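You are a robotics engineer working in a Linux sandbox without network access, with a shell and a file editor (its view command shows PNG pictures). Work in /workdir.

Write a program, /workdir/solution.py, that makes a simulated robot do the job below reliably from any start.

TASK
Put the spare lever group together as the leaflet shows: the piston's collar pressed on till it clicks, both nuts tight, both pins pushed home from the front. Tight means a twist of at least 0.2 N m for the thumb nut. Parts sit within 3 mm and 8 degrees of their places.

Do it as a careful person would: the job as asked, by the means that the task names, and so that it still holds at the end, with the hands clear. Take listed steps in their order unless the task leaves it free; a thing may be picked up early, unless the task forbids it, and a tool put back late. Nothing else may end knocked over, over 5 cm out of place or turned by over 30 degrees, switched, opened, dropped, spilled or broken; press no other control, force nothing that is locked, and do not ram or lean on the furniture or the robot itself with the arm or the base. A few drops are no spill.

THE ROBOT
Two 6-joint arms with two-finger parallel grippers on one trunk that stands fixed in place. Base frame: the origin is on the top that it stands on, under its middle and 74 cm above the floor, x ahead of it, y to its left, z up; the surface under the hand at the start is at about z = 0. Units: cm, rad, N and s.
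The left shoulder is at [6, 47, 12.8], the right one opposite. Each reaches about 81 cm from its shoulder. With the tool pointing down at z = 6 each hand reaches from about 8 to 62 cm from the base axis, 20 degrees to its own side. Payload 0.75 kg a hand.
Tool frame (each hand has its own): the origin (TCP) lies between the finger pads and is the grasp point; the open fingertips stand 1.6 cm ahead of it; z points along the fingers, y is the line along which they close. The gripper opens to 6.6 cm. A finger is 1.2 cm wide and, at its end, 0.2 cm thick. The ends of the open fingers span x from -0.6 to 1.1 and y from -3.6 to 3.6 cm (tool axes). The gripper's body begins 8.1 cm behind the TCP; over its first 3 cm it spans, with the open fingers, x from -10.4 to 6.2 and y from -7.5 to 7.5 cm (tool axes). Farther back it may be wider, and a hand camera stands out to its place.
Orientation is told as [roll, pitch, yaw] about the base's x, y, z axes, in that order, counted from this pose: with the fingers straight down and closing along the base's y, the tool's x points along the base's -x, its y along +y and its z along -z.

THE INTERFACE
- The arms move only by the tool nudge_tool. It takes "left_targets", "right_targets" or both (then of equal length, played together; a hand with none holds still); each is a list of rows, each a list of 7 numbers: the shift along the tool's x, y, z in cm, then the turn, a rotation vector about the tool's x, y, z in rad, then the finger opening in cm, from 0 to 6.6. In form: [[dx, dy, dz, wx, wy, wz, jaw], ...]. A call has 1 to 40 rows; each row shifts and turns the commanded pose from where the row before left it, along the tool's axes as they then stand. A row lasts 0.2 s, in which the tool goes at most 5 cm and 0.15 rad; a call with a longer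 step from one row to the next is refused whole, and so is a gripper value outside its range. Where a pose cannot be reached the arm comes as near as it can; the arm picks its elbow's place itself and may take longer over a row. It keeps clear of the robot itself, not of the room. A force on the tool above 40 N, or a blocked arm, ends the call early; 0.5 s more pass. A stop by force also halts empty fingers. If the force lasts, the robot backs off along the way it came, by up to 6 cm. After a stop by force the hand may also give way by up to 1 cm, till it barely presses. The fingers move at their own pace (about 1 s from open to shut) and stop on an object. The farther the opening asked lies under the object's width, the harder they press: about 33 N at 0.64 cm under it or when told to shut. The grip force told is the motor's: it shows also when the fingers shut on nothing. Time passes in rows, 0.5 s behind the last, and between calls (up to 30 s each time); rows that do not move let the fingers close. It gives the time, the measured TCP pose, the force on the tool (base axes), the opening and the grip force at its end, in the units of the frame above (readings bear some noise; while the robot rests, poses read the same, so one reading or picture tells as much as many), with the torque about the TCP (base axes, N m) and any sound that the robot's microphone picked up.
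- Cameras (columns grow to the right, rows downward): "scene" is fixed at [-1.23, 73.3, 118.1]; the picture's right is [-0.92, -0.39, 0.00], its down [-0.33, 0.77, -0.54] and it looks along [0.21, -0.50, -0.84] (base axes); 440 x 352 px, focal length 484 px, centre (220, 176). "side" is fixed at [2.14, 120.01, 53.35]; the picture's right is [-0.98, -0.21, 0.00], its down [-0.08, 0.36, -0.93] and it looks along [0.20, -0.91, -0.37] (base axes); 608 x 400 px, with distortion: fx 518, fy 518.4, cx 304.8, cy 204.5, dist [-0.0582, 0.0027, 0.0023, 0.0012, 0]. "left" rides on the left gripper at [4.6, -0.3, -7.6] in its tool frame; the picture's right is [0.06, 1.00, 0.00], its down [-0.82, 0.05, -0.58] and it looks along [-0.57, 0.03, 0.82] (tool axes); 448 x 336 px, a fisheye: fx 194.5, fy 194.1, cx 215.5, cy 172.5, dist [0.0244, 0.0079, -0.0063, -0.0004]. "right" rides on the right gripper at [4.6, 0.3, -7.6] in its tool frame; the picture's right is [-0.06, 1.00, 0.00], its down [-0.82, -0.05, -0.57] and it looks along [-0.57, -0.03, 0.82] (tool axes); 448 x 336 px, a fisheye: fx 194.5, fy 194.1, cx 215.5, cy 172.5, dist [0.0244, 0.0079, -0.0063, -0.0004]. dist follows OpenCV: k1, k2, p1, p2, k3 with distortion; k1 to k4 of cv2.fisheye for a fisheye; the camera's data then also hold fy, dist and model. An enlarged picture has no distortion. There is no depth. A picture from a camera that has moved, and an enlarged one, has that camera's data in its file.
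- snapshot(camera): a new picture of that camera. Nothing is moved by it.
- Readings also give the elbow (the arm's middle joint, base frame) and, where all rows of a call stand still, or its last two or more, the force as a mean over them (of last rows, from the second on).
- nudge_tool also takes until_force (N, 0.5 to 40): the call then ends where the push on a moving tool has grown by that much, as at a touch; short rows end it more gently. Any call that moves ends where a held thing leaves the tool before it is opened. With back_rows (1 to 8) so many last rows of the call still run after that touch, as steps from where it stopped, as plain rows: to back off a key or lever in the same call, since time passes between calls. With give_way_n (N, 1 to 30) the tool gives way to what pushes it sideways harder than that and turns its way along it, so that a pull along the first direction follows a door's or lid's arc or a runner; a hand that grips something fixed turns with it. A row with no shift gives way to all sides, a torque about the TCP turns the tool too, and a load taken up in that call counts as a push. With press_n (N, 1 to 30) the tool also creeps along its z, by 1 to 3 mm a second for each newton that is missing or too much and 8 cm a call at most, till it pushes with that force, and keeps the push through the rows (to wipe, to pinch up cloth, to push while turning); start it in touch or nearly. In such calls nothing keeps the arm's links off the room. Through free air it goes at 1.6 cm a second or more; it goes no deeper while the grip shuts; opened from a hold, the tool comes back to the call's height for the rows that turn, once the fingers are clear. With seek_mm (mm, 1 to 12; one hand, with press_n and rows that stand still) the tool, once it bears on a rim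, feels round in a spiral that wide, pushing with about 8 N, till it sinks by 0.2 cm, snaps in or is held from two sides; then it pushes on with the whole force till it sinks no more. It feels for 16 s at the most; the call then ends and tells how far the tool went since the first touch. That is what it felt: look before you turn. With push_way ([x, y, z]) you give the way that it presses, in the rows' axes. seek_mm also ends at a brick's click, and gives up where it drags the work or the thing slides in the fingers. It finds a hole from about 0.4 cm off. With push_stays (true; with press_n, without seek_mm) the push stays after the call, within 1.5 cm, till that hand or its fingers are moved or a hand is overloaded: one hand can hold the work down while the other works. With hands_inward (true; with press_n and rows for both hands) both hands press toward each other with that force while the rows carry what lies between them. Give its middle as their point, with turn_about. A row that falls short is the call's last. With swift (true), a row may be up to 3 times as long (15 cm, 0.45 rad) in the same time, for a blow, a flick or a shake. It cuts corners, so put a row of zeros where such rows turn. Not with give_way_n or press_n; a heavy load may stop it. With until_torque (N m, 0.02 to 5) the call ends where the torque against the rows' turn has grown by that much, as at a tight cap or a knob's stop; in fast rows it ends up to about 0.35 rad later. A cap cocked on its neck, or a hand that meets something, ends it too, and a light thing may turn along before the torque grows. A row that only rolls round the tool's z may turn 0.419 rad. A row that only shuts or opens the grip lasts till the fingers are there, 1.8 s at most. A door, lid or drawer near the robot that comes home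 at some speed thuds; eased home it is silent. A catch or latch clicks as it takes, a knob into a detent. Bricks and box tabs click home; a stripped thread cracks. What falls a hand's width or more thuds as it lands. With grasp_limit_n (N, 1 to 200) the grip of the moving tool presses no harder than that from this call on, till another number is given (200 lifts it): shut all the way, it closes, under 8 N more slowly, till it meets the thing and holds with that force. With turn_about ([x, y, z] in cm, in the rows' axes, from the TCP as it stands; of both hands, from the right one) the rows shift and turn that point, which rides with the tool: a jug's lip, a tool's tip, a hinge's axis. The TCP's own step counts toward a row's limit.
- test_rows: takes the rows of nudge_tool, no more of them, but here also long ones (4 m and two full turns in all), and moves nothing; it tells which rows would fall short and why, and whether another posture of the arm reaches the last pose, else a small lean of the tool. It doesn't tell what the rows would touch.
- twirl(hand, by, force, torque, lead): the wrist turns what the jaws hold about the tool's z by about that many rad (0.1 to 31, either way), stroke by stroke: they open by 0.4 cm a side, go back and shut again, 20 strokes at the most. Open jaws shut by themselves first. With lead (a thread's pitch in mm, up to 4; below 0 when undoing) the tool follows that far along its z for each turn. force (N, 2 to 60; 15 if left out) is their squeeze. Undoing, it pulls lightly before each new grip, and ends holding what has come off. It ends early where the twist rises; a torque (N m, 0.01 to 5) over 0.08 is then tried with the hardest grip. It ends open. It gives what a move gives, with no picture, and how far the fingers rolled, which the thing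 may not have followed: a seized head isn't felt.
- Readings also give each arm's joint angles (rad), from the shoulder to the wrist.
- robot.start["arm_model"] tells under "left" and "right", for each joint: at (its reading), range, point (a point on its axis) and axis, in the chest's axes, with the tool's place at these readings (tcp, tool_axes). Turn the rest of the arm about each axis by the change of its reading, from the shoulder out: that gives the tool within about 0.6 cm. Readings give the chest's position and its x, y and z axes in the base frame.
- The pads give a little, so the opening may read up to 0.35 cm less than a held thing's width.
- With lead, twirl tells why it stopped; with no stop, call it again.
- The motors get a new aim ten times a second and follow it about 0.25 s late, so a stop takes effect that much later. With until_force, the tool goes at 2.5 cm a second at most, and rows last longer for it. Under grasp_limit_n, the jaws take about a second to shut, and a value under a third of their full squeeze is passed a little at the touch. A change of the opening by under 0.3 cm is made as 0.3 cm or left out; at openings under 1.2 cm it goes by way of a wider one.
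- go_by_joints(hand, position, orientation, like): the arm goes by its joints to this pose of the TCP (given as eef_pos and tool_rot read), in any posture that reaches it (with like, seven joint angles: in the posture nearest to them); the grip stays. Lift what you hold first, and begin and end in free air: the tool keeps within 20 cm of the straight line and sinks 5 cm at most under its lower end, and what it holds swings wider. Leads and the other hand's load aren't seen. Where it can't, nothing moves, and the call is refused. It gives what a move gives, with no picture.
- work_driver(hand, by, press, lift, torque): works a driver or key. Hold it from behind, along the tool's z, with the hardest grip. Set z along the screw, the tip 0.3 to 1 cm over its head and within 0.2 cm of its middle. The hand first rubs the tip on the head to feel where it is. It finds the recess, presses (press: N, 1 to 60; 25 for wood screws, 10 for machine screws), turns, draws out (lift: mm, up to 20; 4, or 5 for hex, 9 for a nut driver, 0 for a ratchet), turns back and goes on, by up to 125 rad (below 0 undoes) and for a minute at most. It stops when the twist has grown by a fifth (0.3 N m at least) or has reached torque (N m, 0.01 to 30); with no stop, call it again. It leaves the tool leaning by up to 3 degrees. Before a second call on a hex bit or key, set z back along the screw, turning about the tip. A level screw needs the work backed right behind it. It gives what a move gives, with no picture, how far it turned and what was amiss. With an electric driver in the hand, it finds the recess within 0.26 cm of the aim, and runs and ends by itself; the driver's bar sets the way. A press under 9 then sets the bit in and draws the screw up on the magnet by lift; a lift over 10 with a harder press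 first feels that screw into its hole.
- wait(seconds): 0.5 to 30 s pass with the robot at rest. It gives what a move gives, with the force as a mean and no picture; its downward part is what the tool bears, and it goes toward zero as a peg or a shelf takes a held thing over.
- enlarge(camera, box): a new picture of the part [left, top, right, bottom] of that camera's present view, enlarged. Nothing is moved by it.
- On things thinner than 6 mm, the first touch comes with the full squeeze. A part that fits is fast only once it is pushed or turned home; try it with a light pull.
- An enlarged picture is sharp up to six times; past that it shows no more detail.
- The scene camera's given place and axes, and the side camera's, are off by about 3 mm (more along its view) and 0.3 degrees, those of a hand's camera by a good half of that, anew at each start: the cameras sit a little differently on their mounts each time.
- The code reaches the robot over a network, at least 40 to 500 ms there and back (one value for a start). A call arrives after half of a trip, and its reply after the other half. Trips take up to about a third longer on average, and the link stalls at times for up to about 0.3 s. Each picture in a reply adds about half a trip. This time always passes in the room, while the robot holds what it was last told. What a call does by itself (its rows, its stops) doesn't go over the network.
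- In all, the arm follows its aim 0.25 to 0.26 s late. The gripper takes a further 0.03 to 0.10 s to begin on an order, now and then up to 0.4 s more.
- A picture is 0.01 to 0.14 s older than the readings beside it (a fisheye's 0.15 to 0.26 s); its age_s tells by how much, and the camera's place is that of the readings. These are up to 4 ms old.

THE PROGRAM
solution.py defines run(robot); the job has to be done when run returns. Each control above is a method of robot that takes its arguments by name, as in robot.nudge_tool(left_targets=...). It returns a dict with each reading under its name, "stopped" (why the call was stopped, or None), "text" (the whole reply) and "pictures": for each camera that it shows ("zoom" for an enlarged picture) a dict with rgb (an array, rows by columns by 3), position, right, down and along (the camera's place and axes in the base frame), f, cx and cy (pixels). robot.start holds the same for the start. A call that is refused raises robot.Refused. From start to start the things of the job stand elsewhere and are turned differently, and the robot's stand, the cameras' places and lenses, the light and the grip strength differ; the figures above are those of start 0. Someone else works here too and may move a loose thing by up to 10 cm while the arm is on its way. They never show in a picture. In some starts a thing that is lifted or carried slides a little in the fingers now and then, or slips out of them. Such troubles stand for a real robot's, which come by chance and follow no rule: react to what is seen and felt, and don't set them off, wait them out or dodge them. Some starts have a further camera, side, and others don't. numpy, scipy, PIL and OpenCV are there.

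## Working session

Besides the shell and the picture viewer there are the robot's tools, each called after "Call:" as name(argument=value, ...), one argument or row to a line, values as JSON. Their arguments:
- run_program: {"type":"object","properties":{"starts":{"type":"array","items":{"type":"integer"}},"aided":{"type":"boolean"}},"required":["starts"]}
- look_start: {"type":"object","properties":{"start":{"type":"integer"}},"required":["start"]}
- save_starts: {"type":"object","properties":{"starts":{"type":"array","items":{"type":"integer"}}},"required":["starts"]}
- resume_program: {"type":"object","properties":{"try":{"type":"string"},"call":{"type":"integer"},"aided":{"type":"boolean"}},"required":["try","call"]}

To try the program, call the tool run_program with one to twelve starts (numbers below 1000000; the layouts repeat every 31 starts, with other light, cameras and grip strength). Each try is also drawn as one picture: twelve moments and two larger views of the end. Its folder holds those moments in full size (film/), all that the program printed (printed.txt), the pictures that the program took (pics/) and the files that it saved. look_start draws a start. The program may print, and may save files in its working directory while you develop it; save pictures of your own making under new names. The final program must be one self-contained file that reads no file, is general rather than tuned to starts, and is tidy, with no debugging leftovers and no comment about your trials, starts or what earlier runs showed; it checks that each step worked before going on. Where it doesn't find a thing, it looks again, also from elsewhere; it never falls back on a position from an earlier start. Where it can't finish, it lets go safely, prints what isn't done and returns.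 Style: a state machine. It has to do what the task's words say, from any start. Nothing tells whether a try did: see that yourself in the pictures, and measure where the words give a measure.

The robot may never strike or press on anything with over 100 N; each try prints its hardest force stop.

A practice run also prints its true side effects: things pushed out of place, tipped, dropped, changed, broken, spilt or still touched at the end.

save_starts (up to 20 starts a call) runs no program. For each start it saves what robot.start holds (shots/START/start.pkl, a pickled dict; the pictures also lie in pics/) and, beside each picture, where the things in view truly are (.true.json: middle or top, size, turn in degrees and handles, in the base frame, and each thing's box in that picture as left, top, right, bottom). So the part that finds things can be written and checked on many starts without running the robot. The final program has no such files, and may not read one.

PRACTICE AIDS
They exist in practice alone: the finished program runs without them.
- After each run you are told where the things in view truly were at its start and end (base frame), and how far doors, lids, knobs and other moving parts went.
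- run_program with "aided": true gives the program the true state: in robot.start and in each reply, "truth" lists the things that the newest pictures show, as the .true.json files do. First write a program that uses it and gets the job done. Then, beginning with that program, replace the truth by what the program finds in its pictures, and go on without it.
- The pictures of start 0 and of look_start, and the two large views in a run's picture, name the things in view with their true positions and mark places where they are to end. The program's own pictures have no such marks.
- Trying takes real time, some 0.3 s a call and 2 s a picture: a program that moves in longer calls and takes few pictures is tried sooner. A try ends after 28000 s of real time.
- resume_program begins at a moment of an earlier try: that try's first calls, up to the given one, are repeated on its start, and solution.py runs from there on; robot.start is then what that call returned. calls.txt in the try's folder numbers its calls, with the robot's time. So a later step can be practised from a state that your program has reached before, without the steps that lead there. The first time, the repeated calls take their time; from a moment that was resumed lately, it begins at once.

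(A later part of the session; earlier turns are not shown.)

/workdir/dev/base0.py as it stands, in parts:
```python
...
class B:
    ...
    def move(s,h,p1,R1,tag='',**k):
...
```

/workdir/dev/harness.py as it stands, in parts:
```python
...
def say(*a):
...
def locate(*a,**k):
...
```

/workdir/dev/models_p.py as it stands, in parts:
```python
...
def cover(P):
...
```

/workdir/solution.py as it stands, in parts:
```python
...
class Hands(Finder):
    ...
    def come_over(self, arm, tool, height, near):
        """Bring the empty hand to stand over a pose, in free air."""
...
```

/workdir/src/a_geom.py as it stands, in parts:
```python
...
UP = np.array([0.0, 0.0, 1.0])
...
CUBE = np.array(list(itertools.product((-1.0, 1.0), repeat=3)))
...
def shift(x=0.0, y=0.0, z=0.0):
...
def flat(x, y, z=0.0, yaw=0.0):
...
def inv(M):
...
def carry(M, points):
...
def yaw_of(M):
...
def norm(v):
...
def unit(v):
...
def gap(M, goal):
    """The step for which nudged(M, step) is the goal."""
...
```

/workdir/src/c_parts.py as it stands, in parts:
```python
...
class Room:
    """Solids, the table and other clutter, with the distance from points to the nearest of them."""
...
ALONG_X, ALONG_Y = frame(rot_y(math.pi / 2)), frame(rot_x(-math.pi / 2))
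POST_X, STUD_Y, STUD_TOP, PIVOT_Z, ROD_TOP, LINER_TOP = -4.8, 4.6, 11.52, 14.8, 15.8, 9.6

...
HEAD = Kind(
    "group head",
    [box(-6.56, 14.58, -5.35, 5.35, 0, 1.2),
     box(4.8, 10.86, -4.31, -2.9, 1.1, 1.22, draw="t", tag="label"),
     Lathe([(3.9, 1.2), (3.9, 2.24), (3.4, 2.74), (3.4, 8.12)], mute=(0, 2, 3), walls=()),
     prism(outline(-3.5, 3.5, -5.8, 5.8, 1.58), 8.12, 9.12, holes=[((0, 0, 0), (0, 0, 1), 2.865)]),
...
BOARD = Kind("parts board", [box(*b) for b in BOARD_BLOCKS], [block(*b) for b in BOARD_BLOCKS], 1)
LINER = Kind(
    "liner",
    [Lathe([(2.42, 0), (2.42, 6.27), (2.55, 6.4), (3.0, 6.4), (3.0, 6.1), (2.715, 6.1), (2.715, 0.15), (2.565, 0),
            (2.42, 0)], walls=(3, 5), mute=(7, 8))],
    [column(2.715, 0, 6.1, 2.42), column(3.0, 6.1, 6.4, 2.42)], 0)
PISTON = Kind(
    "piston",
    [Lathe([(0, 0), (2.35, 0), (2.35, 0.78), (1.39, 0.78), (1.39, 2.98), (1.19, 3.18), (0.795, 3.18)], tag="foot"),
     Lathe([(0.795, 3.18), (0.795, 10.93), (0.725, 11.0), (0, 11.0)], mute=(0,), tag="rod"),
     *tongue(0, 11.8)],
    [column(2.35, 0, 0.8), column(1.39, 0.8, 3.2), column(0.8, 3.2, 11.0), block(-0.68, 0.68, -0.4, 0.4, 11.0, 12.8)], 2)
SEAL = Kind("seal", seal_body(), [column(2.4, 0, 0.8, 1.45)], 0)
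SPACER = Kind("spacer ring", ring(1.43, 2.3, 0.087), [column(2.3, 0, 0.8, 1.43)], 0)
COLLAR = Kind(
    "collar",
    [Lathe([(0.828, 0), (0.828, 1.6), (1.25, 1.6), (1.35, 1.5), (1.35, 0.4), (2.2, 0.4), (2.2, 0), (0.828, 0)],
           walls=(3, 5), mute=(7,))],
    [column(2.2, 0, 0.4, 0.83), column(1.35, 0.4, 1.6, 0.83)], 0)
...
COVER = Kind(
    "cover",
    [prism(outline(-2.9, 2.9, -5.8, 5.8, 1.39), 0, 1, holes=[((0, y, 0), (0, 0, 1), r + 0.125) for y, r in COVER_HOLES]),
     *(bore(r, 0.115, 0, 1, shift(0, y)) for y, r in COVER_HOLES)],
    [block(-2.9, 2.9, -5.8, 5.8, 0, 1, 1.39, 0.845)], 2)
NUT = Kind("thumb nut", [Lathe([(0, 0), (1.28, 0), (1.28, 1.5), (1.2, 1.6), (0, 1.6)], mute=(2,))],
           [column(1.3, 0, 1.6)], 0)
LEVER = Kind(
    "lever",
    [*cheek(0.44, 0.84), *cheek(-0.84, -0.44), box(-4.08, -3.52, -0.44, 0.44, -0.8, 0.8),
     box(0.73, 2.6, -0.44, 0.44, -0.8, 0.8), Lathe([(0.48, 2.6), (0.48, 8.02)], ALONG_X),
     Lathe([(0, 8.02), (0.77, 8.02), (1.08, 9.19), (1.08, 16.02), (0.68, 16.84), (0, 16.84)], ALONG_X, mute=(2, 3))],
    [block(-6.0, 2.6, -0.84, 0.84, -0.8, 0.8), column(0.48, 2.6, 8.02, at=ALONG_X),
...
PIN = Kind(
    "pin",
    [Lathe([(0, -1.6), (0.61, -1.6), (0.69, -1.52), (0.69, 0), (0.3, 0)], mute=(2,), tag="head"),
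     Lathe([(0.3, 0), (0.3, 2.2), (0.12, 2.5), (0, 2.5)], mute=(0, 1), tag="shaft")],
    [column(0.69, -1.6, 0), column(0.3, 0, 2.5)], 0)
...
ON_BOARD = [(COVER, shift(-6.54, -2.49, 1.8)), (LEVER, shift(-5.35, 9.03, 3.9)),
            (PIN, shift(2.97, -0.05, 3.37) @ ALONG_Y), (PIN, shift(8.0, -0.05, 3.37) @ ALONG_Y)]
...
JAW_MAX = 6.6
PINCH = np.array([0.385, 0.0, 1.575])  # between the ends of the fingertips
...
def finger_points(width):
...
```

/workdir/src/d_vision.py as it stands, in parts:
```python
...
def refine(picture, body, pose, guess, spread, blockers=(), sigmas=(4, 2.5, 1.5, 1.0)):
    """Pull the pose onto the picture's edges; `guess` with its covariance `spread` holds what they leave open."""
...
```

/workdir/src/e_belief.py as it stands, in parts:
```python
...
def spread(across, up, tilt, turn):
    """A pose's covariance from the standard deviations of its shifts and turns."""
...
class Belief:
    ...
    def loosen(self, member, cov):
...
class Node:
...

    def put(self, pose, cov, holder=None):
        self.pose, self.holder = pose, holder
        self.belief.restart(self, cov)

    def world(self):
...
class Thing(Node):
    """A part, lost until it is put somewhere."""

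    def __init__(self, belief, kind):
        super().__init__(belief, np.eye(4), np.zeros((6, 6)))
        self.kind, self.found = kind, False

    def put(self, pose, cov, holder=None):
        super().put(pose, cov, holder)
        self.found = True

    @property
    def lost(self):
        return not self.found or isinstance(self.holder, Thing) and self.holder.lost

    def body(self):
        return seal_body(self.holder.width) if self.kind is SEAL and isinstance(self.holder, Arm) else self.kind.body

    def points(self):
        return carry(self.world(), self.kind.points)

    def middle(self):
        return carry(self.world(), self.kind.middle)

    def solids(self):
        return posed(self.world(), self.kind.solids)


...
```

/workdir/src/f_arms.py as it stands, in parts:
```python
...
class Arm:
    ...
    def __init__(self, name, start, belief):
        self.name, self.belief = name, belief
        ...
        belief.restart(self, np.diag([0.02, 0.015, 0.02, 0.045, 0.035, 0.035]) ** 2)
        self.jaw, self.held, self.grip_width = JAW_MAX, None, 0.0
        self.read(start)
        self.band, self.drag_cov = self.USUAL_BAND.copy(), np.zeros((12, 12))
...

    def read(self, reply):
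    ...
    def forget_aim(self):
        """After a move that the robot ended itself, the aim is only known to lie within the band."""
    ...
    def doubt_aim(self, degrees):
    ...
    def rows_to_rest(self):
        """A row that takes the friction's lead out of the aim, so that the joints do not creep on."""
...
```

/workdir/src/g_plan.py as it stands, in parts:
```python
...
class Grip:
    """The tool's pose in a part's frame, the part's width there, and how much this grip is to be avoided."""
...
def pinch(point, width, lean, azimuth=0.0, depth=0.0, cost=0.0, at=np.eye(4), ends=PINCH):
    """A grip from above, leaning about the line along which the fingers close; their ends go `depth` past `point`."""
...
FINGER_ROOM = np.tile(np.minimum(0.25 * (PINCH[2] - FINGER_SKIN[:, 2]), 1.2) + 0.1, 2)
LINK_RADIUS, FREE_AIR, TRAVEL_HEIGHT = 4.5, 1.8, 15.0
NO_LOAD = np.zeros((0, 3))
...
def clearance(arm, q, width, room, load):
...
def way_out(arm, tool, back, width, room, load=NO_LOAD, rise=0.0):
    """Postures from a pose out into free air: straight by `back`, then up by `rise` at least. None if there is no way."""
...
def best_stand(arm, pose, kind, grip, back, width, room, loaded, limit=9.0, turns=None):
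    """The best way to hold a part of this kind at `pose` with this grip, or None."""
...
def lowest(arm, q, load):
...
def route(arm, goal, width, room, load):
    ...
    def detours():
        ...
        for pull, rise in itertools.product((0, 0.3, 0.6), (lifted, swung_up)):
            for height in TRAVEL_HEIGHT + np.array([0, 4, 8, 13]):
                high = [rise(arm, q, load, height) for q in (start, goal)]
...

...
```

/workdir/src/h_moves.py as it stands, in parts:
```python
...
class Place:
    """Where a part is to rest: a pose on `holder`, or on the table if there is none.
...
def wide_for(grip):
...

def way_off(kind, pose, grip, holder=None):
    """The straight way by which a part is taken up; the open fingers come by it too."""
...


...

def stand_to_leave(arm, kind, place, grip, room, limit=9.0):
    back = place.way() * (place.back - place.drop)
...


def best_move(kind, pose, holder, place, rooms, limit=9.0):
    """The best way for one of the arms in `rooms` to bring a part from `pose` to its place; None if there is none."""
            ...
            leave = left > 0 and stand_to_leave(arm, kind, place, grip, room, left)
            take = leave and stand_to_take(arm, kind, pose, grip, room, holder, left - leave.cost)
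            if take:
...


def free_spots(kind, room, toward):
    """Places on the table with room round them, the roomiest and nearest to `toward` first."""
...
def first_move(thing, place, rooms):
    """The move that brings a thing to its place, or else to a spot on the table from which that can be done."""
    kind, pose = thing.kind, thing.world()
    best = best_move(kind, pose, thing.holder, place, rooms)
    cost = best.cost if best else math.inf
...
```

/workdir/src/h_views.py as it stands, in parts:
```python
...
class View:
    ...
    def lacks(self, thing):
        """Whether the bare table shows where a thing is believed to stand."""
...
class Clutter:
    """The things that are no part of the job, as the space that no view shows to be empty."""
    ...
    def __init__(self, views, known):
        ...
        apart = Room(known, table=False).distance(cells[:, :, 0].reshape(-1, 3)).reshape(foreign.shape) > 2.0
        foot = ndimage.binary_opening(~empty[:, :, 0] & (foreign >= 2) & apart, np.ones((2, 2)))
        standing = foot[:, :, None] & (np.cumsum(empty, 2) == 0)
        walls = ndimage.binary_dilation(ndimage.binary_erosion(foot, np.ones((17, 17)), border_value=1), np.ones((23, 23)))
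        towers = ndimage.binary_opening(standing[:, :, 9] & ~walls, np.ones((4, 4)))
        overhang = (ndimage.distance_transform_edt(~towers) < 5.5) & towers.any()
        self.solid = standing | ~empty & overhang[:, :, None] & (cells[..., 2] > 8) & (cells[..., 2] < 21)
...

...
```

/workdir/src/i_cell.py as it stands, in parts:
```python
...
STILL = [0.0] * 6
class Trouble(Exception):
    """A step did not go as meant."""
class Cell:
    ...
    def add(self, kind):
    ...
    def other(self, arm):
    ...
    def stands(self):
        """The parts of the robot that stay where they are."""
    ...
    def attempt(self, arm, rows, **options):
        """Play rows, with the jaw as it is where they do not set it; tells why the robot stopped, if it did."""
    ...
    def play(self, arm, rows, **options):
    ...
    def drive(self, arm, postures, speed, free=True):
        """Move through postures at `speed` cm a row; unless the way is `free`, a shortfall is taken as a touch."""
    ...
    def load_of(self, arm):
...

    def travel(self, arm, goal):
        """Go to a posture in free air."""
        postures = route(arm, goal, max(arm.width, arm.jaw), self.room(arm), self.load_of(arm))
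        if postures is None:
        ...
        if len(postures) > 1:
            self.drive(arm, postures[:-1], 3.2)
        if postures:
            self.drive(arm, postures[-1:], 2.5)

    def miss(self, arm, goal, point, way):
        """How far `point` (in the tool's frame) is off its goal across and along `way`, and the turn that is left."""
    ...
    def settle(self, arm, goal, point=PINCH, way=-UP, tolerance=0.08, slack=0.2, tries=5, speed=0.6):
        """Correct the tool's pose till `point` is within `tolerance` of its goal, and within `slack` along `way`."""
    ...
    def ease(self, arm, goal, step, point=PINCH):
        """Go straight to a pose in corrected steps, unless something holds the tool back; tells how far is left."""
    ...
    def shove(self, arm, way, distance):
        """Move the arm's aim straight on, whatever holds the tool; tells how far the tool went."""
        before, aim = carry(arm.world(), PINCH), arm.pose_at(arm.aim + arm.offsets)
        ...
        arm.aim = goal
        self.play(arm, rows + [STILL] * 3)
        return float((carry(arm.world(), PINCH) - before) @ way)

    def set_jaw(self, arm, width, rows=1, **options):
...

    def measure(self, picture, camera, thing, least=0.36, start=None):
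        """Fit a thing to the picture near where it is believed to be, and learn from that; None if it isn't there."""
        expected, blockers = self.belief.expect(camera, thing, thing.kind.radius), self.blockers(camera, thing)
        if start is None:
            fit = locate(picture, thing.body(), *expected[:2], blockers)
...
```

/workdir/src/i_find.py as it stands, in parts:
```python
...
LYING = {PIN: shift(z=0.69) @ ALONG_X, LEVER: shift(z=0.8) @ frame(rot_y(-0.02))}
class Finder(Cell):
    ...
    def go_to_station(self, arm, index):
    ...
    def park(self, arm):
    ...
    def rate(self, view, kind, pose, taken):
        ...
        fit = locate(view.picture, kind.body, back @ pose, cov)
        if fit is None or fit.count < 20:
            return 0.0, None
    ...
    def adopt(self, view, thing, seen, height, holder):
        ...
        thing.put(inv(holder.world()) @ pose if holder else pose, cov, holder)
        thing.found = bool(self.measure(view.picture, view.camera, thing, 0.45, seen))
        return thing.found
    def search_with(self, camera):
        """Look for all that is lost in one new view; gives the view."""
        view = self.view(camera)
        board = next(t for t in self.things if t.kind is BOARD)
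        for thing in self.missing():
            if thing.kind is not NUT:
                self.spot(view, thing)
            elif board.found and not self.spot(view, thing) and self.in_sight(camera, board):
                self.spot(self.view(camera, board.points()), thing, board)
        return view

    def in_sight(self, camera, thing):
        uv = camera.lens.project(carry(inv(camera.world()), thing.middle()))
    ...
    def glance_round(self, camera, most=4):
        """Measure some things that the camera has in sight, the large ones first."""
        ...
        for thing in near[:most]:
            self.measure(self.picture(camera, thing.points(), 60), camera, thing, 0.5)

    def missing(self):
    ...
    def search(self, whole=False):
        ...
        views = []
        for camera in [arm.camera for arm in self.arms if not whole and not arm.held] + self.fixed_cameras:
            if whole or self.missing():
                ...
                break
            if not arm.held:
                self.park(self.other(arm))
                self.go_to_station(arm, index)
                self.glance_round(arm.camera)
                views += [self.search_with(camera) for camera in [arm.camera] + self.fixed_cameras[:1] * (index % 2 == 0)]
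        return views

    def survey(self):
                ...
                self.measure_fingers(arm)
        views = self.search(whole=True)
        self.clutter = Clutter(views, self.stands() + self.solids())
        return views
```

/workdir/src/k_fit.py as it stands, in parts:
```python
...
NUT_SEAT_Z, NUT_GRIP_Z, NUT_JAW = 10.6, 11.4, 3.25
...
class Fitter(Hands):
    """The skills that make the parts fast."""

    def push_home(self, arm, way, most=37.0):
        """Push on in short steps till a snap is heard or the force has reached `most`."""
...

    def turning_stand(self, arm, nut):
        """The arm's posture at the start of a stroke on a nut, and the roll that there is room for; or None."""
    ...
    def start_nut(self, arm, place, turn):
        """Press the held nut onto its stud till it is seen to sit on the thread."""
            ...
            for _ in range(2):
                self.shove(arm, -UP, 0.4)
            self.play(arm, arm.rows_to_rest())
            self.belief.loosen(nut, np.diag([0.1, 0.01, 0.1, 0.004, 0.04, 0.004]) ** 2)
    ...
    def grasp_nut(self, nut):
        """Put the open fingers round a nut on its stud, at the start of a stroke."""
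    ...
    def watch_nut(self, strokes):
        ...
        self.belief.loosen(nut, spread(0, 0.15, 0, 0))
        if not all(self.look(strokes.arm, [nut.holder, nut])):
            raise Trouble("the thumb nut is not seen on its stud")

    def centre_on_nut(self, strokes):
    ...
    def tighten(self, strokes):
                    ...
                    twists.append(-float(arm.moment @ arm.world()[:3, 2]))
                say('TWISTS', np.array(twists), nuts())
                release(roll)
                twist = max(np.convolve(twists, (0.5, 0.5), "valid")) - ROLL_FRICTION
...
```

View /tmp/m.png

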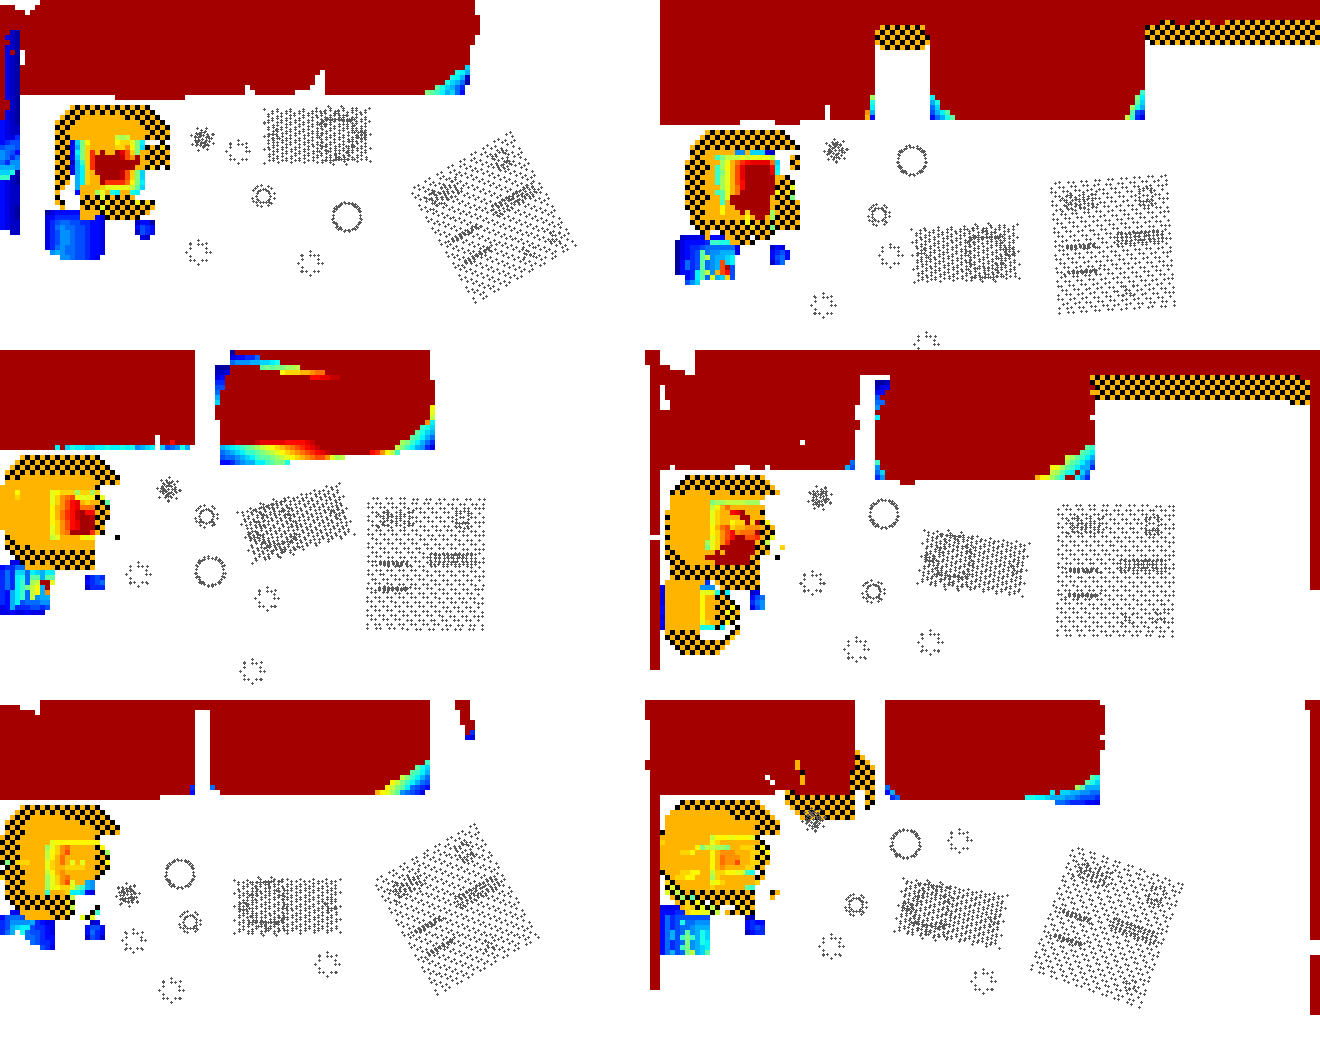

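```bash
cd /workdir; python3 - <<'E'
def edit(p,*pairs):
    s=open(p).read()
    for a,b in pairs:
        if isinstance(a,tuple): a=s[s.index(a[0]):s.index(a[1])]
        assert a in s,(p,a)
        s=s.replace(a,b)
    open(p,'w').write(s)
edit('src/h_views.py',
("        foot = ndimage.binary_opening(~empty[:, :, 0] & (foreign >= 2) & apart, np.ones((2, 2)))\n",
 "        foot = ndimage.binary_opening(~empty[:, :, 0] & (foreign >= 2) & apart, np.ones((2, 2)))\n"),
("        walls = ndimage.binary_dilation(ndimage.binary_erosion(foot, np.ones((17, 17)), border_value=1), np.ones((23, 23)))\n",
 "        walls = ndimage.maximum_filter(ndimage.uniform_filter(foot * 1.0, 19, mode=\"nearest\") > 0.88, 25)\n"),
("< 5.5) & towers.any()","< 5.5) & towers.any() & apart"))
edit('src/g_plan.py',("4.5, 1.8, 15.0","4.5, 1.8, 17.5"),("np.array([0, 4, 8, 13])","np.array([0, 3, 6, 11])"))
edit('src/e_belief.py',
('''    """A part, lost until it is put somewhere."""
''','''    """A part, lost until it is put somewhere; `berth` is the place that it has to be drawn out of, if any."""
'''),
('''    def put(self, pose, cov, holder=None):
        super().put(pose, cov, holder)
        self.found = True
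''','''    def put(self, pose, cov, holder=None, berth=None):
        super().put(pose, cov, holder)
        self.found, self.berth = True, berth
'''),
("        self.kind, self.found = kind, False\n","        self.kind, self.found, self.placed_once = kind, False, False\n"),
("        self.found, self.berth = True, berth\n","        self.found, self.placed_once, self.berth = True, True, berth\n"))
edit('src/f_arms.py',("        self.jaw, self.held, self.grip_width = JAW_MAX, None, 0.0\n","        self.jaw, self.held, self.grip_width, self.lane = JAW_MAX, None, 0.0, UP\n"))
edit('src/h_moves.py',
(("def way_off(","def stand_to_leave("),'''def way_off(kind, pose, grip, berth):
    """The straight way by which a part is taken up; the open fingers come by it too."""
    if berth:
        return berth.way() * max(1.0, float((berth.world(berth.back) - pose)[:3, 3] @ berth.way()))
    ends = carry(pose @ grip.pose, PINCH)[2]
    return UP * max(1.0, carry(pose, kind.points)[:, 2].max() - ends + 0.7)


def stand_to_take(arm, kind, pose, grip, room, berth, limit):
    return best_stand(arm, pose, kind, grip, way_off(kind, pose, grip, berth), wide_for(grip), room, True, limit)


'''),
("def best_move(kind, pose, holder,","def best_move(kind, pose, berth,"),("room, holder, left - leave.cost","room, berth, left - leave.cost"),
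("best_move(kind, pose, thing.holder,","best_move(kind, pose, thing.berth,"))
edit('src/i_cell.py',
('''    def travel(self, arm, goal):
        """Go to a posture in free air."""
''','''    def travel(self, arm, goal, on_top=None):
        """Go to a posture in free air; `on_top` is called before the way down."""
'''),
('''            self.drive(arm, postures[:-1], 3.2)
''','''            self.drive(arm, postures[:-1], 3.2)
        if on_top:
            on_top(arm)
'''),
("least=0.36, start=None","least=0.36, starts=()"),
(("        if start is None:","        if fit is None or fit.count < 20"),'''        fits = ([refine(picture, thing.body(), start, *expected[:2], blockers) for start in starts]
                or [locate(picture, thing.body(), *expected[:2], blockers)])
        fit = max(filter(None, fits), key=lambda f: f.score, default=None)
'''))
edit('src/i_find.py',
("thing, 0.45, seen))","thing, 0.45, [seen]))"),
(("        board = next(t for t in","        return view\n"),'''        board = next(t for t in self.things if t.kind is BOARD)
        for thing in self.missing():
            if thing.kind is NUT and not board.found or self.still_there(camera, thing) or self.spot(view, thing):
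                continue
            if thing.kind is NUT and self.in_sight(camera, board):
                self.spot(self.view(camera, board.points()), thing, board)
'''),
("    def in_sight(self",'''    def still_there(self, camera, thing):
        """Look for a lost thing near where it was last believed to be."""
        if thing.placed_once and self.in_sight(camera, thing):
            thing.put(thing.pose, spread(1.0, 0.3 if thing.berth else 0.05, 0.03, 0.1), thing.holder, thing.berth)
            around = (thing.points()[::5, None] + 1.5 * CUBE).reshape(-1, 3)
            thing.found = bool(self.measure(self.picture(camera, around, 60), camera, thing, 0.6))
        return thing.found

    def sight_tongue(self, camera, piston):
        """Find how the piston is turned, from the flat end of its rod."""
        picture = self.picture(camera, carry(piston.world(), CUBE * 1.4 + (0, 0, 11.6)), 60)
        seen = inv(camera.world()) @ piston.world()
        self.belief.loosen(piston, spread(0, 0, 0, 1.0))
        starts = [seen @ flat(0, 0, 0, a) for a in np.radians(np.arange(-75, 91, 15))]
        if not self.measure(picture, camera, piston, 0.36, starts):
            piston.put(piston.pose, spread(0.15, 0.03, 0.004, 0.1), piston.holder, piston.berth)

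    def in_sight(self'''),
('''            self.measure(self.picture(camera, thing.points(), 60), camera, thing, 0.5)
''','''            if self.measure(self.picture(camera, thing.points(), 60), camera, thing, 0.5) and thing.kind is PISTON:
                self.sight_tongue(camera, thing)

    def check_table(self, arm):
        """Make sure from above that the things near the hand still stand where they did."""
        view = self.view(arm.camera)
        for thing in self.things:
            near = not (thing.lost or thing.holder) and norm((thing.middle() - arm.world()[:3, 3])[:2]) < 25
            if near and view.lacks(thing):
                thing.found = False
        if self.missing():
            raise Trouble("not in its place: " + ", ".join(t.kind.name for t in self.missing()))
'''),
('''[arm.camera for arm in self.arms if not whole and not arm.held]''','''[arm.camera for arm in self.arms if not whole]'''),
('''            if not arm.held:
                self.park(self.other(arm))
                self.go_to_station(arm, index)
                self.glance_round(arm.camera)
                views += [self.search_with(camera) for camera in [arm.camera] + self.fixed_cameras[:1] * (index % 2 == 0)]
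''','''            self.park(self.other(arm))
            self.go_to_station(arm, index)
            self.glance_round(arm.camera)
            views += [self.search_with(camera) for camera in [arm.camera] + self.fixed_cameras[:1] * (index % 2 == 0)]
'''),
('''        views = self.search(whole=True)
        self.clutter = Clutter(views, self.stands() + self.solids())
        return views
''','''        views = self.search(whole=True)
        self.clutter = Clutter(views, self.stands() + self.solids())
'''))
E
cat > src/j_hands.py <<'E'
# ---------------------------------------------------------------- taking, carrying and setting down

SOFT_GRIP_N = 4.0
LOAD_SAG = (0, 0.3, 0.25, 0, 0.15, 0)
HEAD_TOP = np.array([(x, y, z) for x, z in ((-5.6, 15.8), (3.5, 9.1), (-3.5, 9.1)) for y in (-1, 1)] + [
    (0, y, z) for y in (-5.8, 5.8) for z in (9.1, 11.5)])
LEADS = {PIN: (0, 0, 2.5), LEVER: (POST_X / 2, 0, -0.8)}  # the point of a part that goes in first


class Hands(Finder):
    """The cell with the skills that all parts need."""

    def rooms(self, thing):
        return {arm: self.room(arm, [thing], alone=True) for arm in self.arms}

    def look(self, arm, things, points=None, least=0.36):
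        """Measure things in one picture from the hand; gives a fit or None for each."""
        if points is None:
            points = np.vstack([carry(t.world(), HEAD_TOP) if t.kind is HEAD else t.points() for t in things])
        picture = self.picture(arm.camera, points, 190 if things[0].kind is NUT else 90)
        return [self.measure(picture, arm.camera, thing, least) for thing in things]

    def sight(self, arm, thing):
        """Measure a thing that is about to be handled; if it is not near where it was, it is lost."""
        for across, least in ((0.1, 0.36), (1.0, 0.5)):
            self.belief.loosen(thing, spread(across, 0, 0, 0.1 * across * bool(thing.kind.symmetry)))
            if self.look(arm, [thing], least=least)[0]:
                return
        thing.found = False
        raise Trouble(f"the {thing.kind.name} is not where it was")

    def look_at_load(self, arm, guides=(), points=None):
        """See how the part lies in the fingers now; the first of the `guides` has to be seen too."""
        self.belief.loosen(arm.held, np.diag([0.06, 0.01, 0.06, 0.004, 0.015, 0.004]) ** 2)
        fits = self.look(arm, [arm.held, *guides], points)
        if fits[0] is None:
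            self.belief.loosen(arm.held, np.diag([0.4, 0.03, 0.4, 0.02, 0.15, 0.03]) ** 2)
            if self.look(arm, [arm.held])[0] is None:
                raise Trouble(f"the {arm.held.kind.name} is not seen in the hand")
        if guides and fits[1] is None:
            self.sight(arm, guides[0])

    def approach(self, arm, goal):
        """Travel to a posture just above the parts, with the other arm out of the way."""
        self.park(self.other(arm))
        self.travel(arm, goal, self.check_table)

    def take(self, thing, move):
        """Come down on a part, looking at it twice, grip it and lift it into free air."""
        arm, grip, kind, berth = move.arm, move.grip, thing.kind, thing.berth
        room = self.room(arm, [thing], alone=True)

        def tool():
            return thing.world() @ move.take.turn @ grip.pose

        def back():
            return way_off(kind, thing.world(), grip, berth)

        self.set_jaw(arm, wide_for(grip))
        self.approach(arm, (way_out(arm, tool(), back(), arm.jaw, room, rise=4.0) or move.take.way)[-1])
        if thing.holder:
            self.sight(arm, thing.holder)
        self.sight(arm, thing)
        if kind is PISTON and not berth:
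            self.sight_tongue(arm.camera, thing)
        self.settle(arm, shift(*back()) @ tool(), tolerance=0.3, slack=0.5, tries=2, speed=1.2)
        self.sight(arm, thing)
        self.settle(arm, shift(*back()) @ tool(), way=-unit(back()), tolerance=0.12, slack=0.4)
        arm.lane = unit(back())
        if self.ease(arm, tool(), 0.9) > 0.35:
            raise Trouble(f"the fingers met something beside the {kind.name}")
        self.settle(arm, tool(), tolerance=0.16, slack=0.17, tries=2)
        out = back()
        self.play(arm, arm.rows_to_rest())
        self.set_jaw(arm, 0.0, grasp_limit_n=SOFT_GRIP_N if kind is SEAL else 200)
        if not -0.6 < arm.width - grip.width < 0.3:
            raise Trouble(f"the grip on the {kind.name} is {arm.width:.2f} cm wide")
        pose = inv(arm.world()) @ thing.world() @ move.take.turn
        pose[1, 3] = inv(grip.pose)[1, 3]
        thing.put(pose, np.diag([0.12, 0.04, 0.12, 0.015, 0.04, 0.02]) ** 2, arm)
        arm.held, arm.grip_width = thing, max(arm.width, grip.width)
        arm.doubt_aim(LOAD_SAG)
        if kind is PIN and berth:
            self.draw_out(arm, berth)
            out = arm.lane = UP
        way = way_out(arm, arm.world(), out, arm.width, room, self.load_of(arm))
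        if way is None:
            raise Trouble(f"no way to lift the {kind.name}")
        self.drive(arm, way[1:], 0.8)
        self.look_at_load(arm)

    def draw_out(self, arm, berth):
        """Pull the held pin from its hole till the tip is seen to be clear, since a light holder may follow it."""
        pin, way = arm.held, berth.way()
        for _ in range(4):
            left = berth.back + 0.3 - (pin.world() - berth.world())[:3, 3] @ way
            if left < 0.3:
                return
            self.ease(arm, shift(*way * left - UP * 0.04) @ arm.world(), 0.7)
            self.belief.loosen(berth.holder.holder or berth.holder, spread(0.5, 0, 0, 0.03))
            self.look_at_load(arm, [berth.holder], np.vstack([pin.points(), carry(berth.world(), CUBE * 2.5)]))
        raise Trouble("the pin does not come out")

    def bring(self, arm, place, guides=()):
        """Carry the held part to the start of its way in, and through each gate; gives the turn that it has there."""
        thing, kind = arm.held, arm.held.kind
        stand = stand_to_leave(arm, kind, place, Grip(inv(thing.pose), arm.width, 0), self.room(arm, alone=True), 30.0)
        if stand is None:
            raise Trouble(f"the {kind.name} cannot be brought to its place in this grip")

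        def tool(distance):
            return place.world(distance) @ stand.turn @ inv(thing.pose)

        def lead():
            return carry(thing.pose, LEADS.get(kind, (0, 0, 0)))

        def passes(gate):
            self.look_at_load(arm, guides)
            self.settle(arm, tool(gate + 0.35), lead(), -place.way())
            if self.ease(arm, tool(max(gate - 0.65, place.drop)), 1.2, lead()) < 0.3:
                return True
            self.step(arm, tool(gate + 0.5), lead(), place.way(), 0.1, 0.4, True)
            self.belief.loosen(thing, np.diag([0.1, 0.01, 0.1, 0.01, 0.04, 0.01]) ** 2)
            self.doubt_place(place)
            return False

        self.approach(arm, stand.way[-1])
        self.doubt_place(place)
        self.look_at_load(arm, guides)
        self.settle(arm, tool(place.back), lead(), -place.way(), tolerance=0.25, slack=0.3, tries=2, speed=1.0)
        arm.lane = place.way()
        for gate in place.gates:
            if self.miss(arm, tool(gate + 0.5), lead(), -place.way())[1] > 0.6:
                self.ease(arm, tool(gate + 0.5), 1.0, lead())
            if not any(passes(gate) for _ in range(5)):
                raise Trouble(f"the {kind.name} does not go in")
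        if self.miss(arm, tool(place.drop), lead(), -place.way())[1] > 0.12:
            self.ease(arm, tool(place.drop), 0.8, lead())
        return stand.turn

    def doubt_place(self, place):
        """What a place stands on may have slid a little."""
        base = place.holder
        while base and base.holder:
            base = base.holder
        if base:
            self.belief.loosen(base, spread(0.1, 0, 0, 0.008))

    def let_go(self, arm, place, turn):
        """Open the fingers a little, and draw the hand back into free air."""
        thing = arm.held
        self.play(arm, arm.rows_to_rest())
        self.set_jaw(arm, arm.grip_width + 0.8, rows=3, grasp_limit_n=200)
        arm.held = None
        arm.doubt_aim(LOAD_SAG)
        if place.holder:
            thing.put(place.pose @ turn, spread(0.05, 0.05, 0.005, 0.02), place.holder, place)
        else:
            thing.put(place.pose @ turn, spread(0.3, 0.02, 0.003, 0.05))
        self.withdraw(arm, [thing])

    def withdraw(self, arm, near):
        """Back off the way the hand came till it is past the things that it is `near`, then go up into free air."""
        load, axis, room = self.load_of(arm), arm.lane, self.room(arm, near)
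        ends = (carry(arm.world(), np.vstack([load, PINCH])) @ axis).min()
        past = max([0.5] + [(t.points() @ axis).max() - ends + 0.6 for t in near])
        past = past if axis[2] > 0.9 else min(past, 3.3)
        for distance in (past, 0.6 * past, 0.3 * past, 0.3):
            way = way_out(arm, arm.world(), axis * distance, arm.width, room, load, rise=2.0)
            if way:
                arm.lane = UP
                return self.drive(arm, way[1:], 1.0)
        raise Trouble(f"no way out for the {arm.name} hand")

    def retreat(self, arm):
        """Get the hand into free air from wherever it was stopped."""
        if not arm.held and arm.jaw < JAW_MAX:
            self.set_jaw(arm, arm.width + 0.8, rows=3, grasp_limit_n=200)
        if clearance(arm, arm.q, arm.width, self.room(arm), self.load_of(arm)) > FREE_AIR - 0.5 and lowest(arm, arm.q, NO_LOAD) > 8:
            return
        hand = carry(arm.world(), np.vstack([self.load_of(arm), finger_points(arm.width)]))
        near = [t for t in self.things if t.placed_once and t is not arm.held
                and Room(t.solids(), table=False).distance(hand).min() < 0.6]
        try:
            self.withdraw(arm, near)
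        except Trouble:
            self.play(arm, [[*map(float, arm.world()[2, :3]), 0.0, 0.0, 0.0]] * 6)
            arm.forget_aim()
            arm.lane = UP

    def check_load(self, arm):
        """If the fingers have shut, the part that they held is lost, somewhere below them."""
        thing = arm.held
        if thing and self.attempt(arm, [STILL] * 3) == "" and arm.width < arm.grip_width - (1.5 if thing.kind is SEAL else 0.5):
            arm.held, M = None, thing.world()
            rest = LYING.get(thing.kind, np.eye(4))
            thing.put(flat(M[0, 3], M[1, 3], 0, yaw_of(M @ inv(rest))) @ rest, spread(1.0, 0.05, 0.03, 0.1))
            thing.found = False
E
python3 - <<'E'
exec(open('/dev/stdin').read()) if False else None
def edit(p,*pairs):
    s=open(p).read()
    for a,b in pairs:
        if isinstance(a,tuple): a=s[s.index(a[0]):s.index(a[1])]
        assert a in s,(p,a)
        s=s.replace(a,b)
    open(p,'w').write(s)
edit('/workdir/src/k_fit.py',
(("    def push_home(","    def turning_stand("),'''    def stand_over(self, thing, grips, height, jaw, near):
        """Bring the best-placed empty hand over a seated part; gives the arm, and its pose at a height over the grip."""
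        seat, options = thing.berth, []
        for arm, grip in itertools.product(self.arms, grips):
            room = self.room(arm, near, alone=True)
            stand = best_stand(arm, seat.world(), thing.kind, grip, UP * height, grip.width + 0.1, room, False)
            if stand:
                options.append((stand.cost + grip.cost, arm, grip, stand))
        if not options:
            raise Trouble(f"no way for a hand to the {thing.kind.name}")
        _, arm, grip, stand = min(options, key=lambda o: o[0])

        def tool(above):
            return seat.world(above) @ stand.turn @ grip.pose

        self.set_jaw(arm, jaw, rows=3)
        self.approach(arm, stand.way[-1])
        self.sight(arm, seat.holder)
        self.settle(arm, tool(height), tolerance=0.2, slack=0.4, tries=3)
        return arm, tool

    def push_on(self, arm, way, most, limit):
        """Aim up to `most` cm beyond what the hand meets, till a snap is heard or the force is `limit`; tells how far it went."""
        self.snapped, beyond, start = False, 0.0, carry(arm.world(), PINCH)
        while beyond < most and norm(arm.force) < limit and not self.snapped:
            step = 0.4 if 0.5 < beyond and norm(arm.force) < limit - 10 else 0.25
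            went = self.shove(arm, way, step)
            if went is None:
                return float((carry(arm.world(), PINCH) - start) @ way)
            beyond = max(0.0, beyond + step - went)
            if (carry(arm.world(), PINCH) - start) @ way > 3.0:
                break
        went = float((carry(arm.world(), PINCH) - start) @ way)
        self.shove(arm, way, -beyond)
        return went

    def press_collar(self, collar, piston):
        """Press on the collar's boss with the fingertips on both sides of the rod, till it clicks."""
        grips = [pinch((0, 0, 1.6), 1.8, lean, cost=(lean / 10) ** 2) for lean in (0, 5, -5, 10, -10, 15, -15)]
        arm, tool = self.stand_over(collar, grips, 8.5, 3.4, [collar, piston])
        self.ease(arm, tool(5.2), 1.5)
        self.set_jaw(arm, 1.85, rows=4)
        self.look(arm, [piston.holder, piston])
        self.settle(arm, tool(5.0))
        self.ease(arm, tool(0.5), 0.7)
        self.push_on(arm, -UP, 4.5, 37.0)
        clicked = self.snapped
        self.ease(arm, tool(3.0), 1.5)
        self.set_jaw(arm, 3.4, rows=3)
        self.withdraw(arm, [piston])
        if not clicked:
            raise Trouble("the collar has not clicked")

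    def press_cover(self, cover, piston):
        """Press the cover down on both sides of the rod; tells how far above its seat it is felt to lie."""
        grips = [pinch((0, 0, 1.0), 5.4, lean, cost=(lean / 20) ** 2) for lean in (0, 8, -8, 16, -16, 24, -24, 32, -32)]
        arm, tool = self.stand_over(cover, grips, 3.0, 5.4, [cover])
        self.look(arm, [cover.holder, piston])
        self.ease(arm, tool(0.0), 0.7)
        self.push_on(arm, -UP, 1.0, 30.0)
        height = self.miss(arm, tool(0.0), PINCH, -UP)[1]
        self.withdraw(arm, [cover, piston])
        return arm, height

    def square_piston(self, piston):
        """Pinch the flat end of the rod, which turns it into line with the post's."""
        grips = [pinch((0, 0, 11.45), 2.4, lean, cost=(lean / 30) ** 2) for lean in (0, 10, -10, 20, -20, 30, -30, -40)]
        arm, tool = self.stand_over(piston, grips, 2.2, 2.4, [piston])
        self.look(arm, [piston.holder, piston])
        self.settle(arm, tool(2.0), tolerance=0.1)
        self.ease(arm, tool(0.0), 1.0)
        self.settle(arm, tool(0.0), tolerance=0.1, tries=3)
        self.play(arm, arm.rows_to_rest())
        self.set_jaw(arm, 0.0, grasp_limit_n=12.0)
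        width = arm.width
        self.set_jaw(arm, 2.4, rows=3, grasp_limit_n=200)
        piston.put(piston.berth.pose, spread(0.04, 0.05, 0.004, 0.02), piston.holder, piston.berth)
        self.withdraw(arm, [piston])
        if not 0.3 < width < 1.0:
            raise Trouble(f"the end of the piston rod is felt {width:.2f} cm wide")

'''),
('''                self.shove(arm, -UP, 0.4)
            self.play(arm, arm.rows_to_rest())''','''                self.shove(arm, -UP, 0.4)
            self.play(arm, arm.rows_to_rest())'''),
('''        self.park(self.other(arm))
        self.set_jaw(arm, NUT_JAW, rows=2)
        self.come_over(arm, strokes.tool(), 1.8, [nut])
''','''        way = way_out(arm, strokes.tool(), UP * 1.8, NUT_JAW, self.room(arm, [nut], alone=True))
        if way is None:
            raise Trouble("no way for a hand to the thumb nut")
        self.set_jaw(arm, NUT_JAW, rows=2)
        self.approach(arm, way[-1])
'''),
('''        if not all(self.look(strokes.arm, [nut.holder, nut])):
            raise Trouble("the thumb nut is not seen on its stud")
''','''        for thing, fit in zip((nut.holder, nut), self.look(strokes.arm, [nut.holder, nut])):
            if fit is None:
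                self.sight(strokes.arm, thing)
'''),
("                say('TWISTS', np.array(twists), nuts())\n",""))
edit('/workdir/src/i_cell.py',
('''whatever holds the tool; tells how far the tool went."""''','''whatever holds the tool; tells how far the tool went, or None if it was stopped."""'''),
('''        self.play(arm, rows + [STILL] * 3)
        return float((carry(arm.world(), PINCH) - before) @ way)''','''        stopped = self.attempt(arm, rows + [STILL] * 3)
        return None if stopped else float((carry(arm.world(), PINCH) - before) @ way)'''))
E
cat > src/l_job.py <<'E'
# ---------------------------------------------------------------- the job

TRIES_A_STEP = 7
SEATED_WITHIN = 0.22, math.radians(6)


class Step:
    """A step of the leaflet: a part to bring to its place, or an `action` on a part that is there."""

    def __init__(self, text, thing, place=None, guides=(), action=None):
        self.text, self.thing, self.place, self.guides, self.action = text, thing, place, list(guides), action
        self.done, self.troubles = False, 0


class Job:
    """The state machine: each state does its work and gives the next state."""

    def __init__(self, robot):
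        self.cell = cell = Fitter(robot)
        head, board, liner, piston = (cell.add(kind) for kind in (HEAD, BOARD, LINER, PISTON))
        low_seal, high_seal, collar, spacer, *nuts = (cell.add(kind) for kind in (SEAL, SEAL, COLLAR, SPACER, NUT, NUT))
        cover, lever, *pins = stocked = [cell.add(kind) for kind, _ in ON_BOARD]
        for thing, (kind, pose) in zip(stocked, ON_BOARD):
            berth = Place(board, pose, 2.9, axis=FRONT) if kind is PIN else None
            thing.put(pose, spread(0.06, 0.03, 0.006, 0.008), board, berth)
        self.piston, on_rod = piston, [head, piston]

        def seat(text, thing, guides, z, *way_in):
            return Step(text, thing, Place(head, shift(z=z), *way_in), guides)

        self.steps = [
            seat("put the liner in", liner, [head], 3.2, 6.5, 1.15, [5.92]),
            seat("put the piston in", piston, [head], 3.0, 7.2, 0.05, [6.6]),
            seat("put the first seal on", low_seal, on_rod, 3.8, 12.6, 5.75, [12.0, 5.8]),
            seat("put the spacer ring on", spacer, on_rod, 4.6, 11.8, 4.9, [11.2, 5.0]),
            seat("put the second seal on", high_seal, on_rod, 5.4, 11.0, 4.15, [10.4, 4.2]),
            seat("put the collar on", collar, on_rod, 6.2, 10.2, 4.4, [9.6, 7.8]),
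            Step("press the collar till it clicks", collar, action=lambda: cell.press_collar(collar, piston)),
            seat("put the cover on", cover, on_rod, 9.6, 6.8, 1.85, [6.2, 1.92])]
        for nut, y in zip(nuts, (STUD_Y, -STUD_Y)):
            self.steps += [Step("start a thumb nut", nut, Place(head, shift(0, y, 11.3), 1.2, 0.7), [head]),
                           Step("run a thumb nut down", nut, action=lambda nut=nut: self.turn_nut(nut, cell.run_down))]
        self.steps += [Step("tighten a thumb nut", nut, action=lambda nut=nut: self.turn_nut(nut, cell.tighten))
                       for nut in reversed(nuts)]
        self.steps += [Step("turn the piston rod into line", piston, action=lambda: cell.square_piston(piston)),
                       Step("put the lever on", lever, Place(head, shift(0.05, 0, PIVOT_Z), 2.6, 0.05, [1.8]), on_rod)]
        self.steps += [Step("push a pin home", pin, Place(lever, shift(x, -0.84, 0) @ ALONG_Y, 3.2, 0.0, [2.5], FRONT), [lever])
                       for pin, x in zip(pins, (POST_X, 0.0))]
        self.step, self.move, self.state = self.steps[0], None, self.survey

    def run(self):
        while self.state:
            try:
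                self.state = self.state()
            except (Trouble, self.cell.robot.Refused) as trouble:
                print(f"Trouble while trying to {self.step.text}: {trouble}")
                self.step.troubles += 1
                self.state = None if self.state == self.finish else self.recover
        undone = [step.text for step in self.steps if not step.done]
        print("Not done: " + "; ".join(undone) if undone else "The lever group is put together.")

    def survey(self):
        self.cell.survey()
        return self.choose

    def choose(self):
        cell = self.cell
        for step in self.steps:
            step.done &= step.thing.berth is not None
        self.step = step = next((step for step in self.steps if not step.done), None)
        if step is None or step.troubles >= TRIES_A_STEP:
            self.step = step or self.steps[-1]
            return self.finish
        if cell.missing():
            return self.search
        if step.action:
            return self.fasten
        if step.thing.berth is step.place:
            return self.check
        return self.fit if isinstance(step.thing.holder, Arm) else self.fetch

    def search(self):
        self.cell.search()
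        if self.cell.missing():
            raise Trouble("not found: " + ", ".join(thing.kind.name for thing in self.cell.missing()))
        return self.choose

    def fetch(self):
        cell, thing = self.cell, self.step.thing
        self.move = first_move(thing, self.step.place, cell.rooms(thing))
        if self.move is None:
            raise Trouble(f"no grip for the {thing.kind.name}")
        cell.take(thing, self.move)
        return self.fit

    def fit(self):
        cell, step, arm, place = self.cell, self.step, self.move.arm, self.move.place
        home = place is step.place
        turn = cell.bring(arm, place, step.guides if home else [])
        if home and step.thing.kind is NUT:
            cell.start_nut(arm, place, turn)
        if home and step.thing.kind is PIN:
            cell.push_on(arm, -place.way(), 0.5, 35.0)
        cell.let_go(arm, place, turn)
        if not home:
            cell.sight(arm, step.thing)
        return self.check if home else self.choose

    def check(self):
        """See or feel that the part is in its place; if it is not, it is taken again from where it is."""
        cell, step, arm = self.cell, self.step, self.move.arm
        thing, kind = step.thing, step.thing.kind
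        if kind is COVER:
            arm, height = cell.press_cover(thing, self.piston)
            step.done = abs(height) < 0.35
            if not step.done:
                thing.put(shift(z=height) @ thing.pose, spread(0.2, 0.3, 0.08, 0.06), thing.holder, thing.berth)
                cell.look(arm, [thing])
        elif kind in (SEAL, SPACER, COLLAR):
            step.done = True
        else:
            seat = thing.pose
            cell.belief.loosen(thing, spread(0.15 if kind in (PIN, LEVER) else 0.0, 0.3, 0.02, 0.02))
            if not cell.look(arm, [*step.guides[:1], thing])[-1]:
                cell.sight(arm, thing)
            off = gap(seat, thing.pose)
            step.done = norm(off[:3]) < SEATED_WITHIN[0] + 0.1 * (kind is NUT) and norm(off[3:5]) < SEATED_WITHIN[1]
        if not step.done:
            return self.take_again()
        return self.choose

    def take_again(self):
        print(f"The {self.step.thing.kind.name} is not in its place; taking it again.")
        self.step.troubles += 1
        return self.fetch

    def fasten(self):
        self.step.action()
        self.step.done = True
        return self.choose

    def turn_nut(self, nut, how):
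        strokes = self.cell.grasp_nut(nut)
        how(strokes)
        self.cell.withdraw(strokes.arm, [nut])

    def recover(self):
        """Get both hands into free air; a part that keeps giving trouble is set down and gripped anew."""
        cell = self.cell
        if self.step.troubles > TRIES_A_STEP + 2:
            return self.finish
        for arm in cell.arms:
            cell.check_load(arm)
            cell.retreat(arm)
            if arm.held and self.step.troubles % 2 == 0:
                self.set_down(arm)
        return self.survey if cell.clutter is Unsurveyed else self.choose

    def set_down(self, arm):
        cell, thing = self.cell, arm.held
        room, grip = cell.room(arm, alone=True), Grip(inv(thing.pose), arm.width, 0)
        for spot in free_spots(thing.kind, room, thing.middle()[:2])[::7]:
            if stand_to_leave(arm, thing.kind, spot, grip, room, 30.0):
                cell.let_go(arm, spot, cell.bring(arm, spot))
                return cell.sight(arm, thing)
        raise Trouble(f"no place to set the {thing.kind.name} down")

    def finish(self):
        for arm in self.cell.arms:
            if arm.held:
                self.set_down(arm)
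            self.cell.park(arm)


def run(robot):
    Job(robot).run()
E
python3 - <<'E'
p='/workdir/src/c_parts.py'; s=open(p).read()
s=s.replace("POST_X, STUD_Y,","FRONT = np.array([0.0, -1.0, 0.0])  # the side of the head's label, and of the pins' heads on the board\nPOST_X, STUD_Y,",1); open(p,'w').write(s)
E
sed -n 1,12p src/l_job.py >/dev/null; grep -n "lambda" src/l_job.py | wc -l
```

```text
4
```

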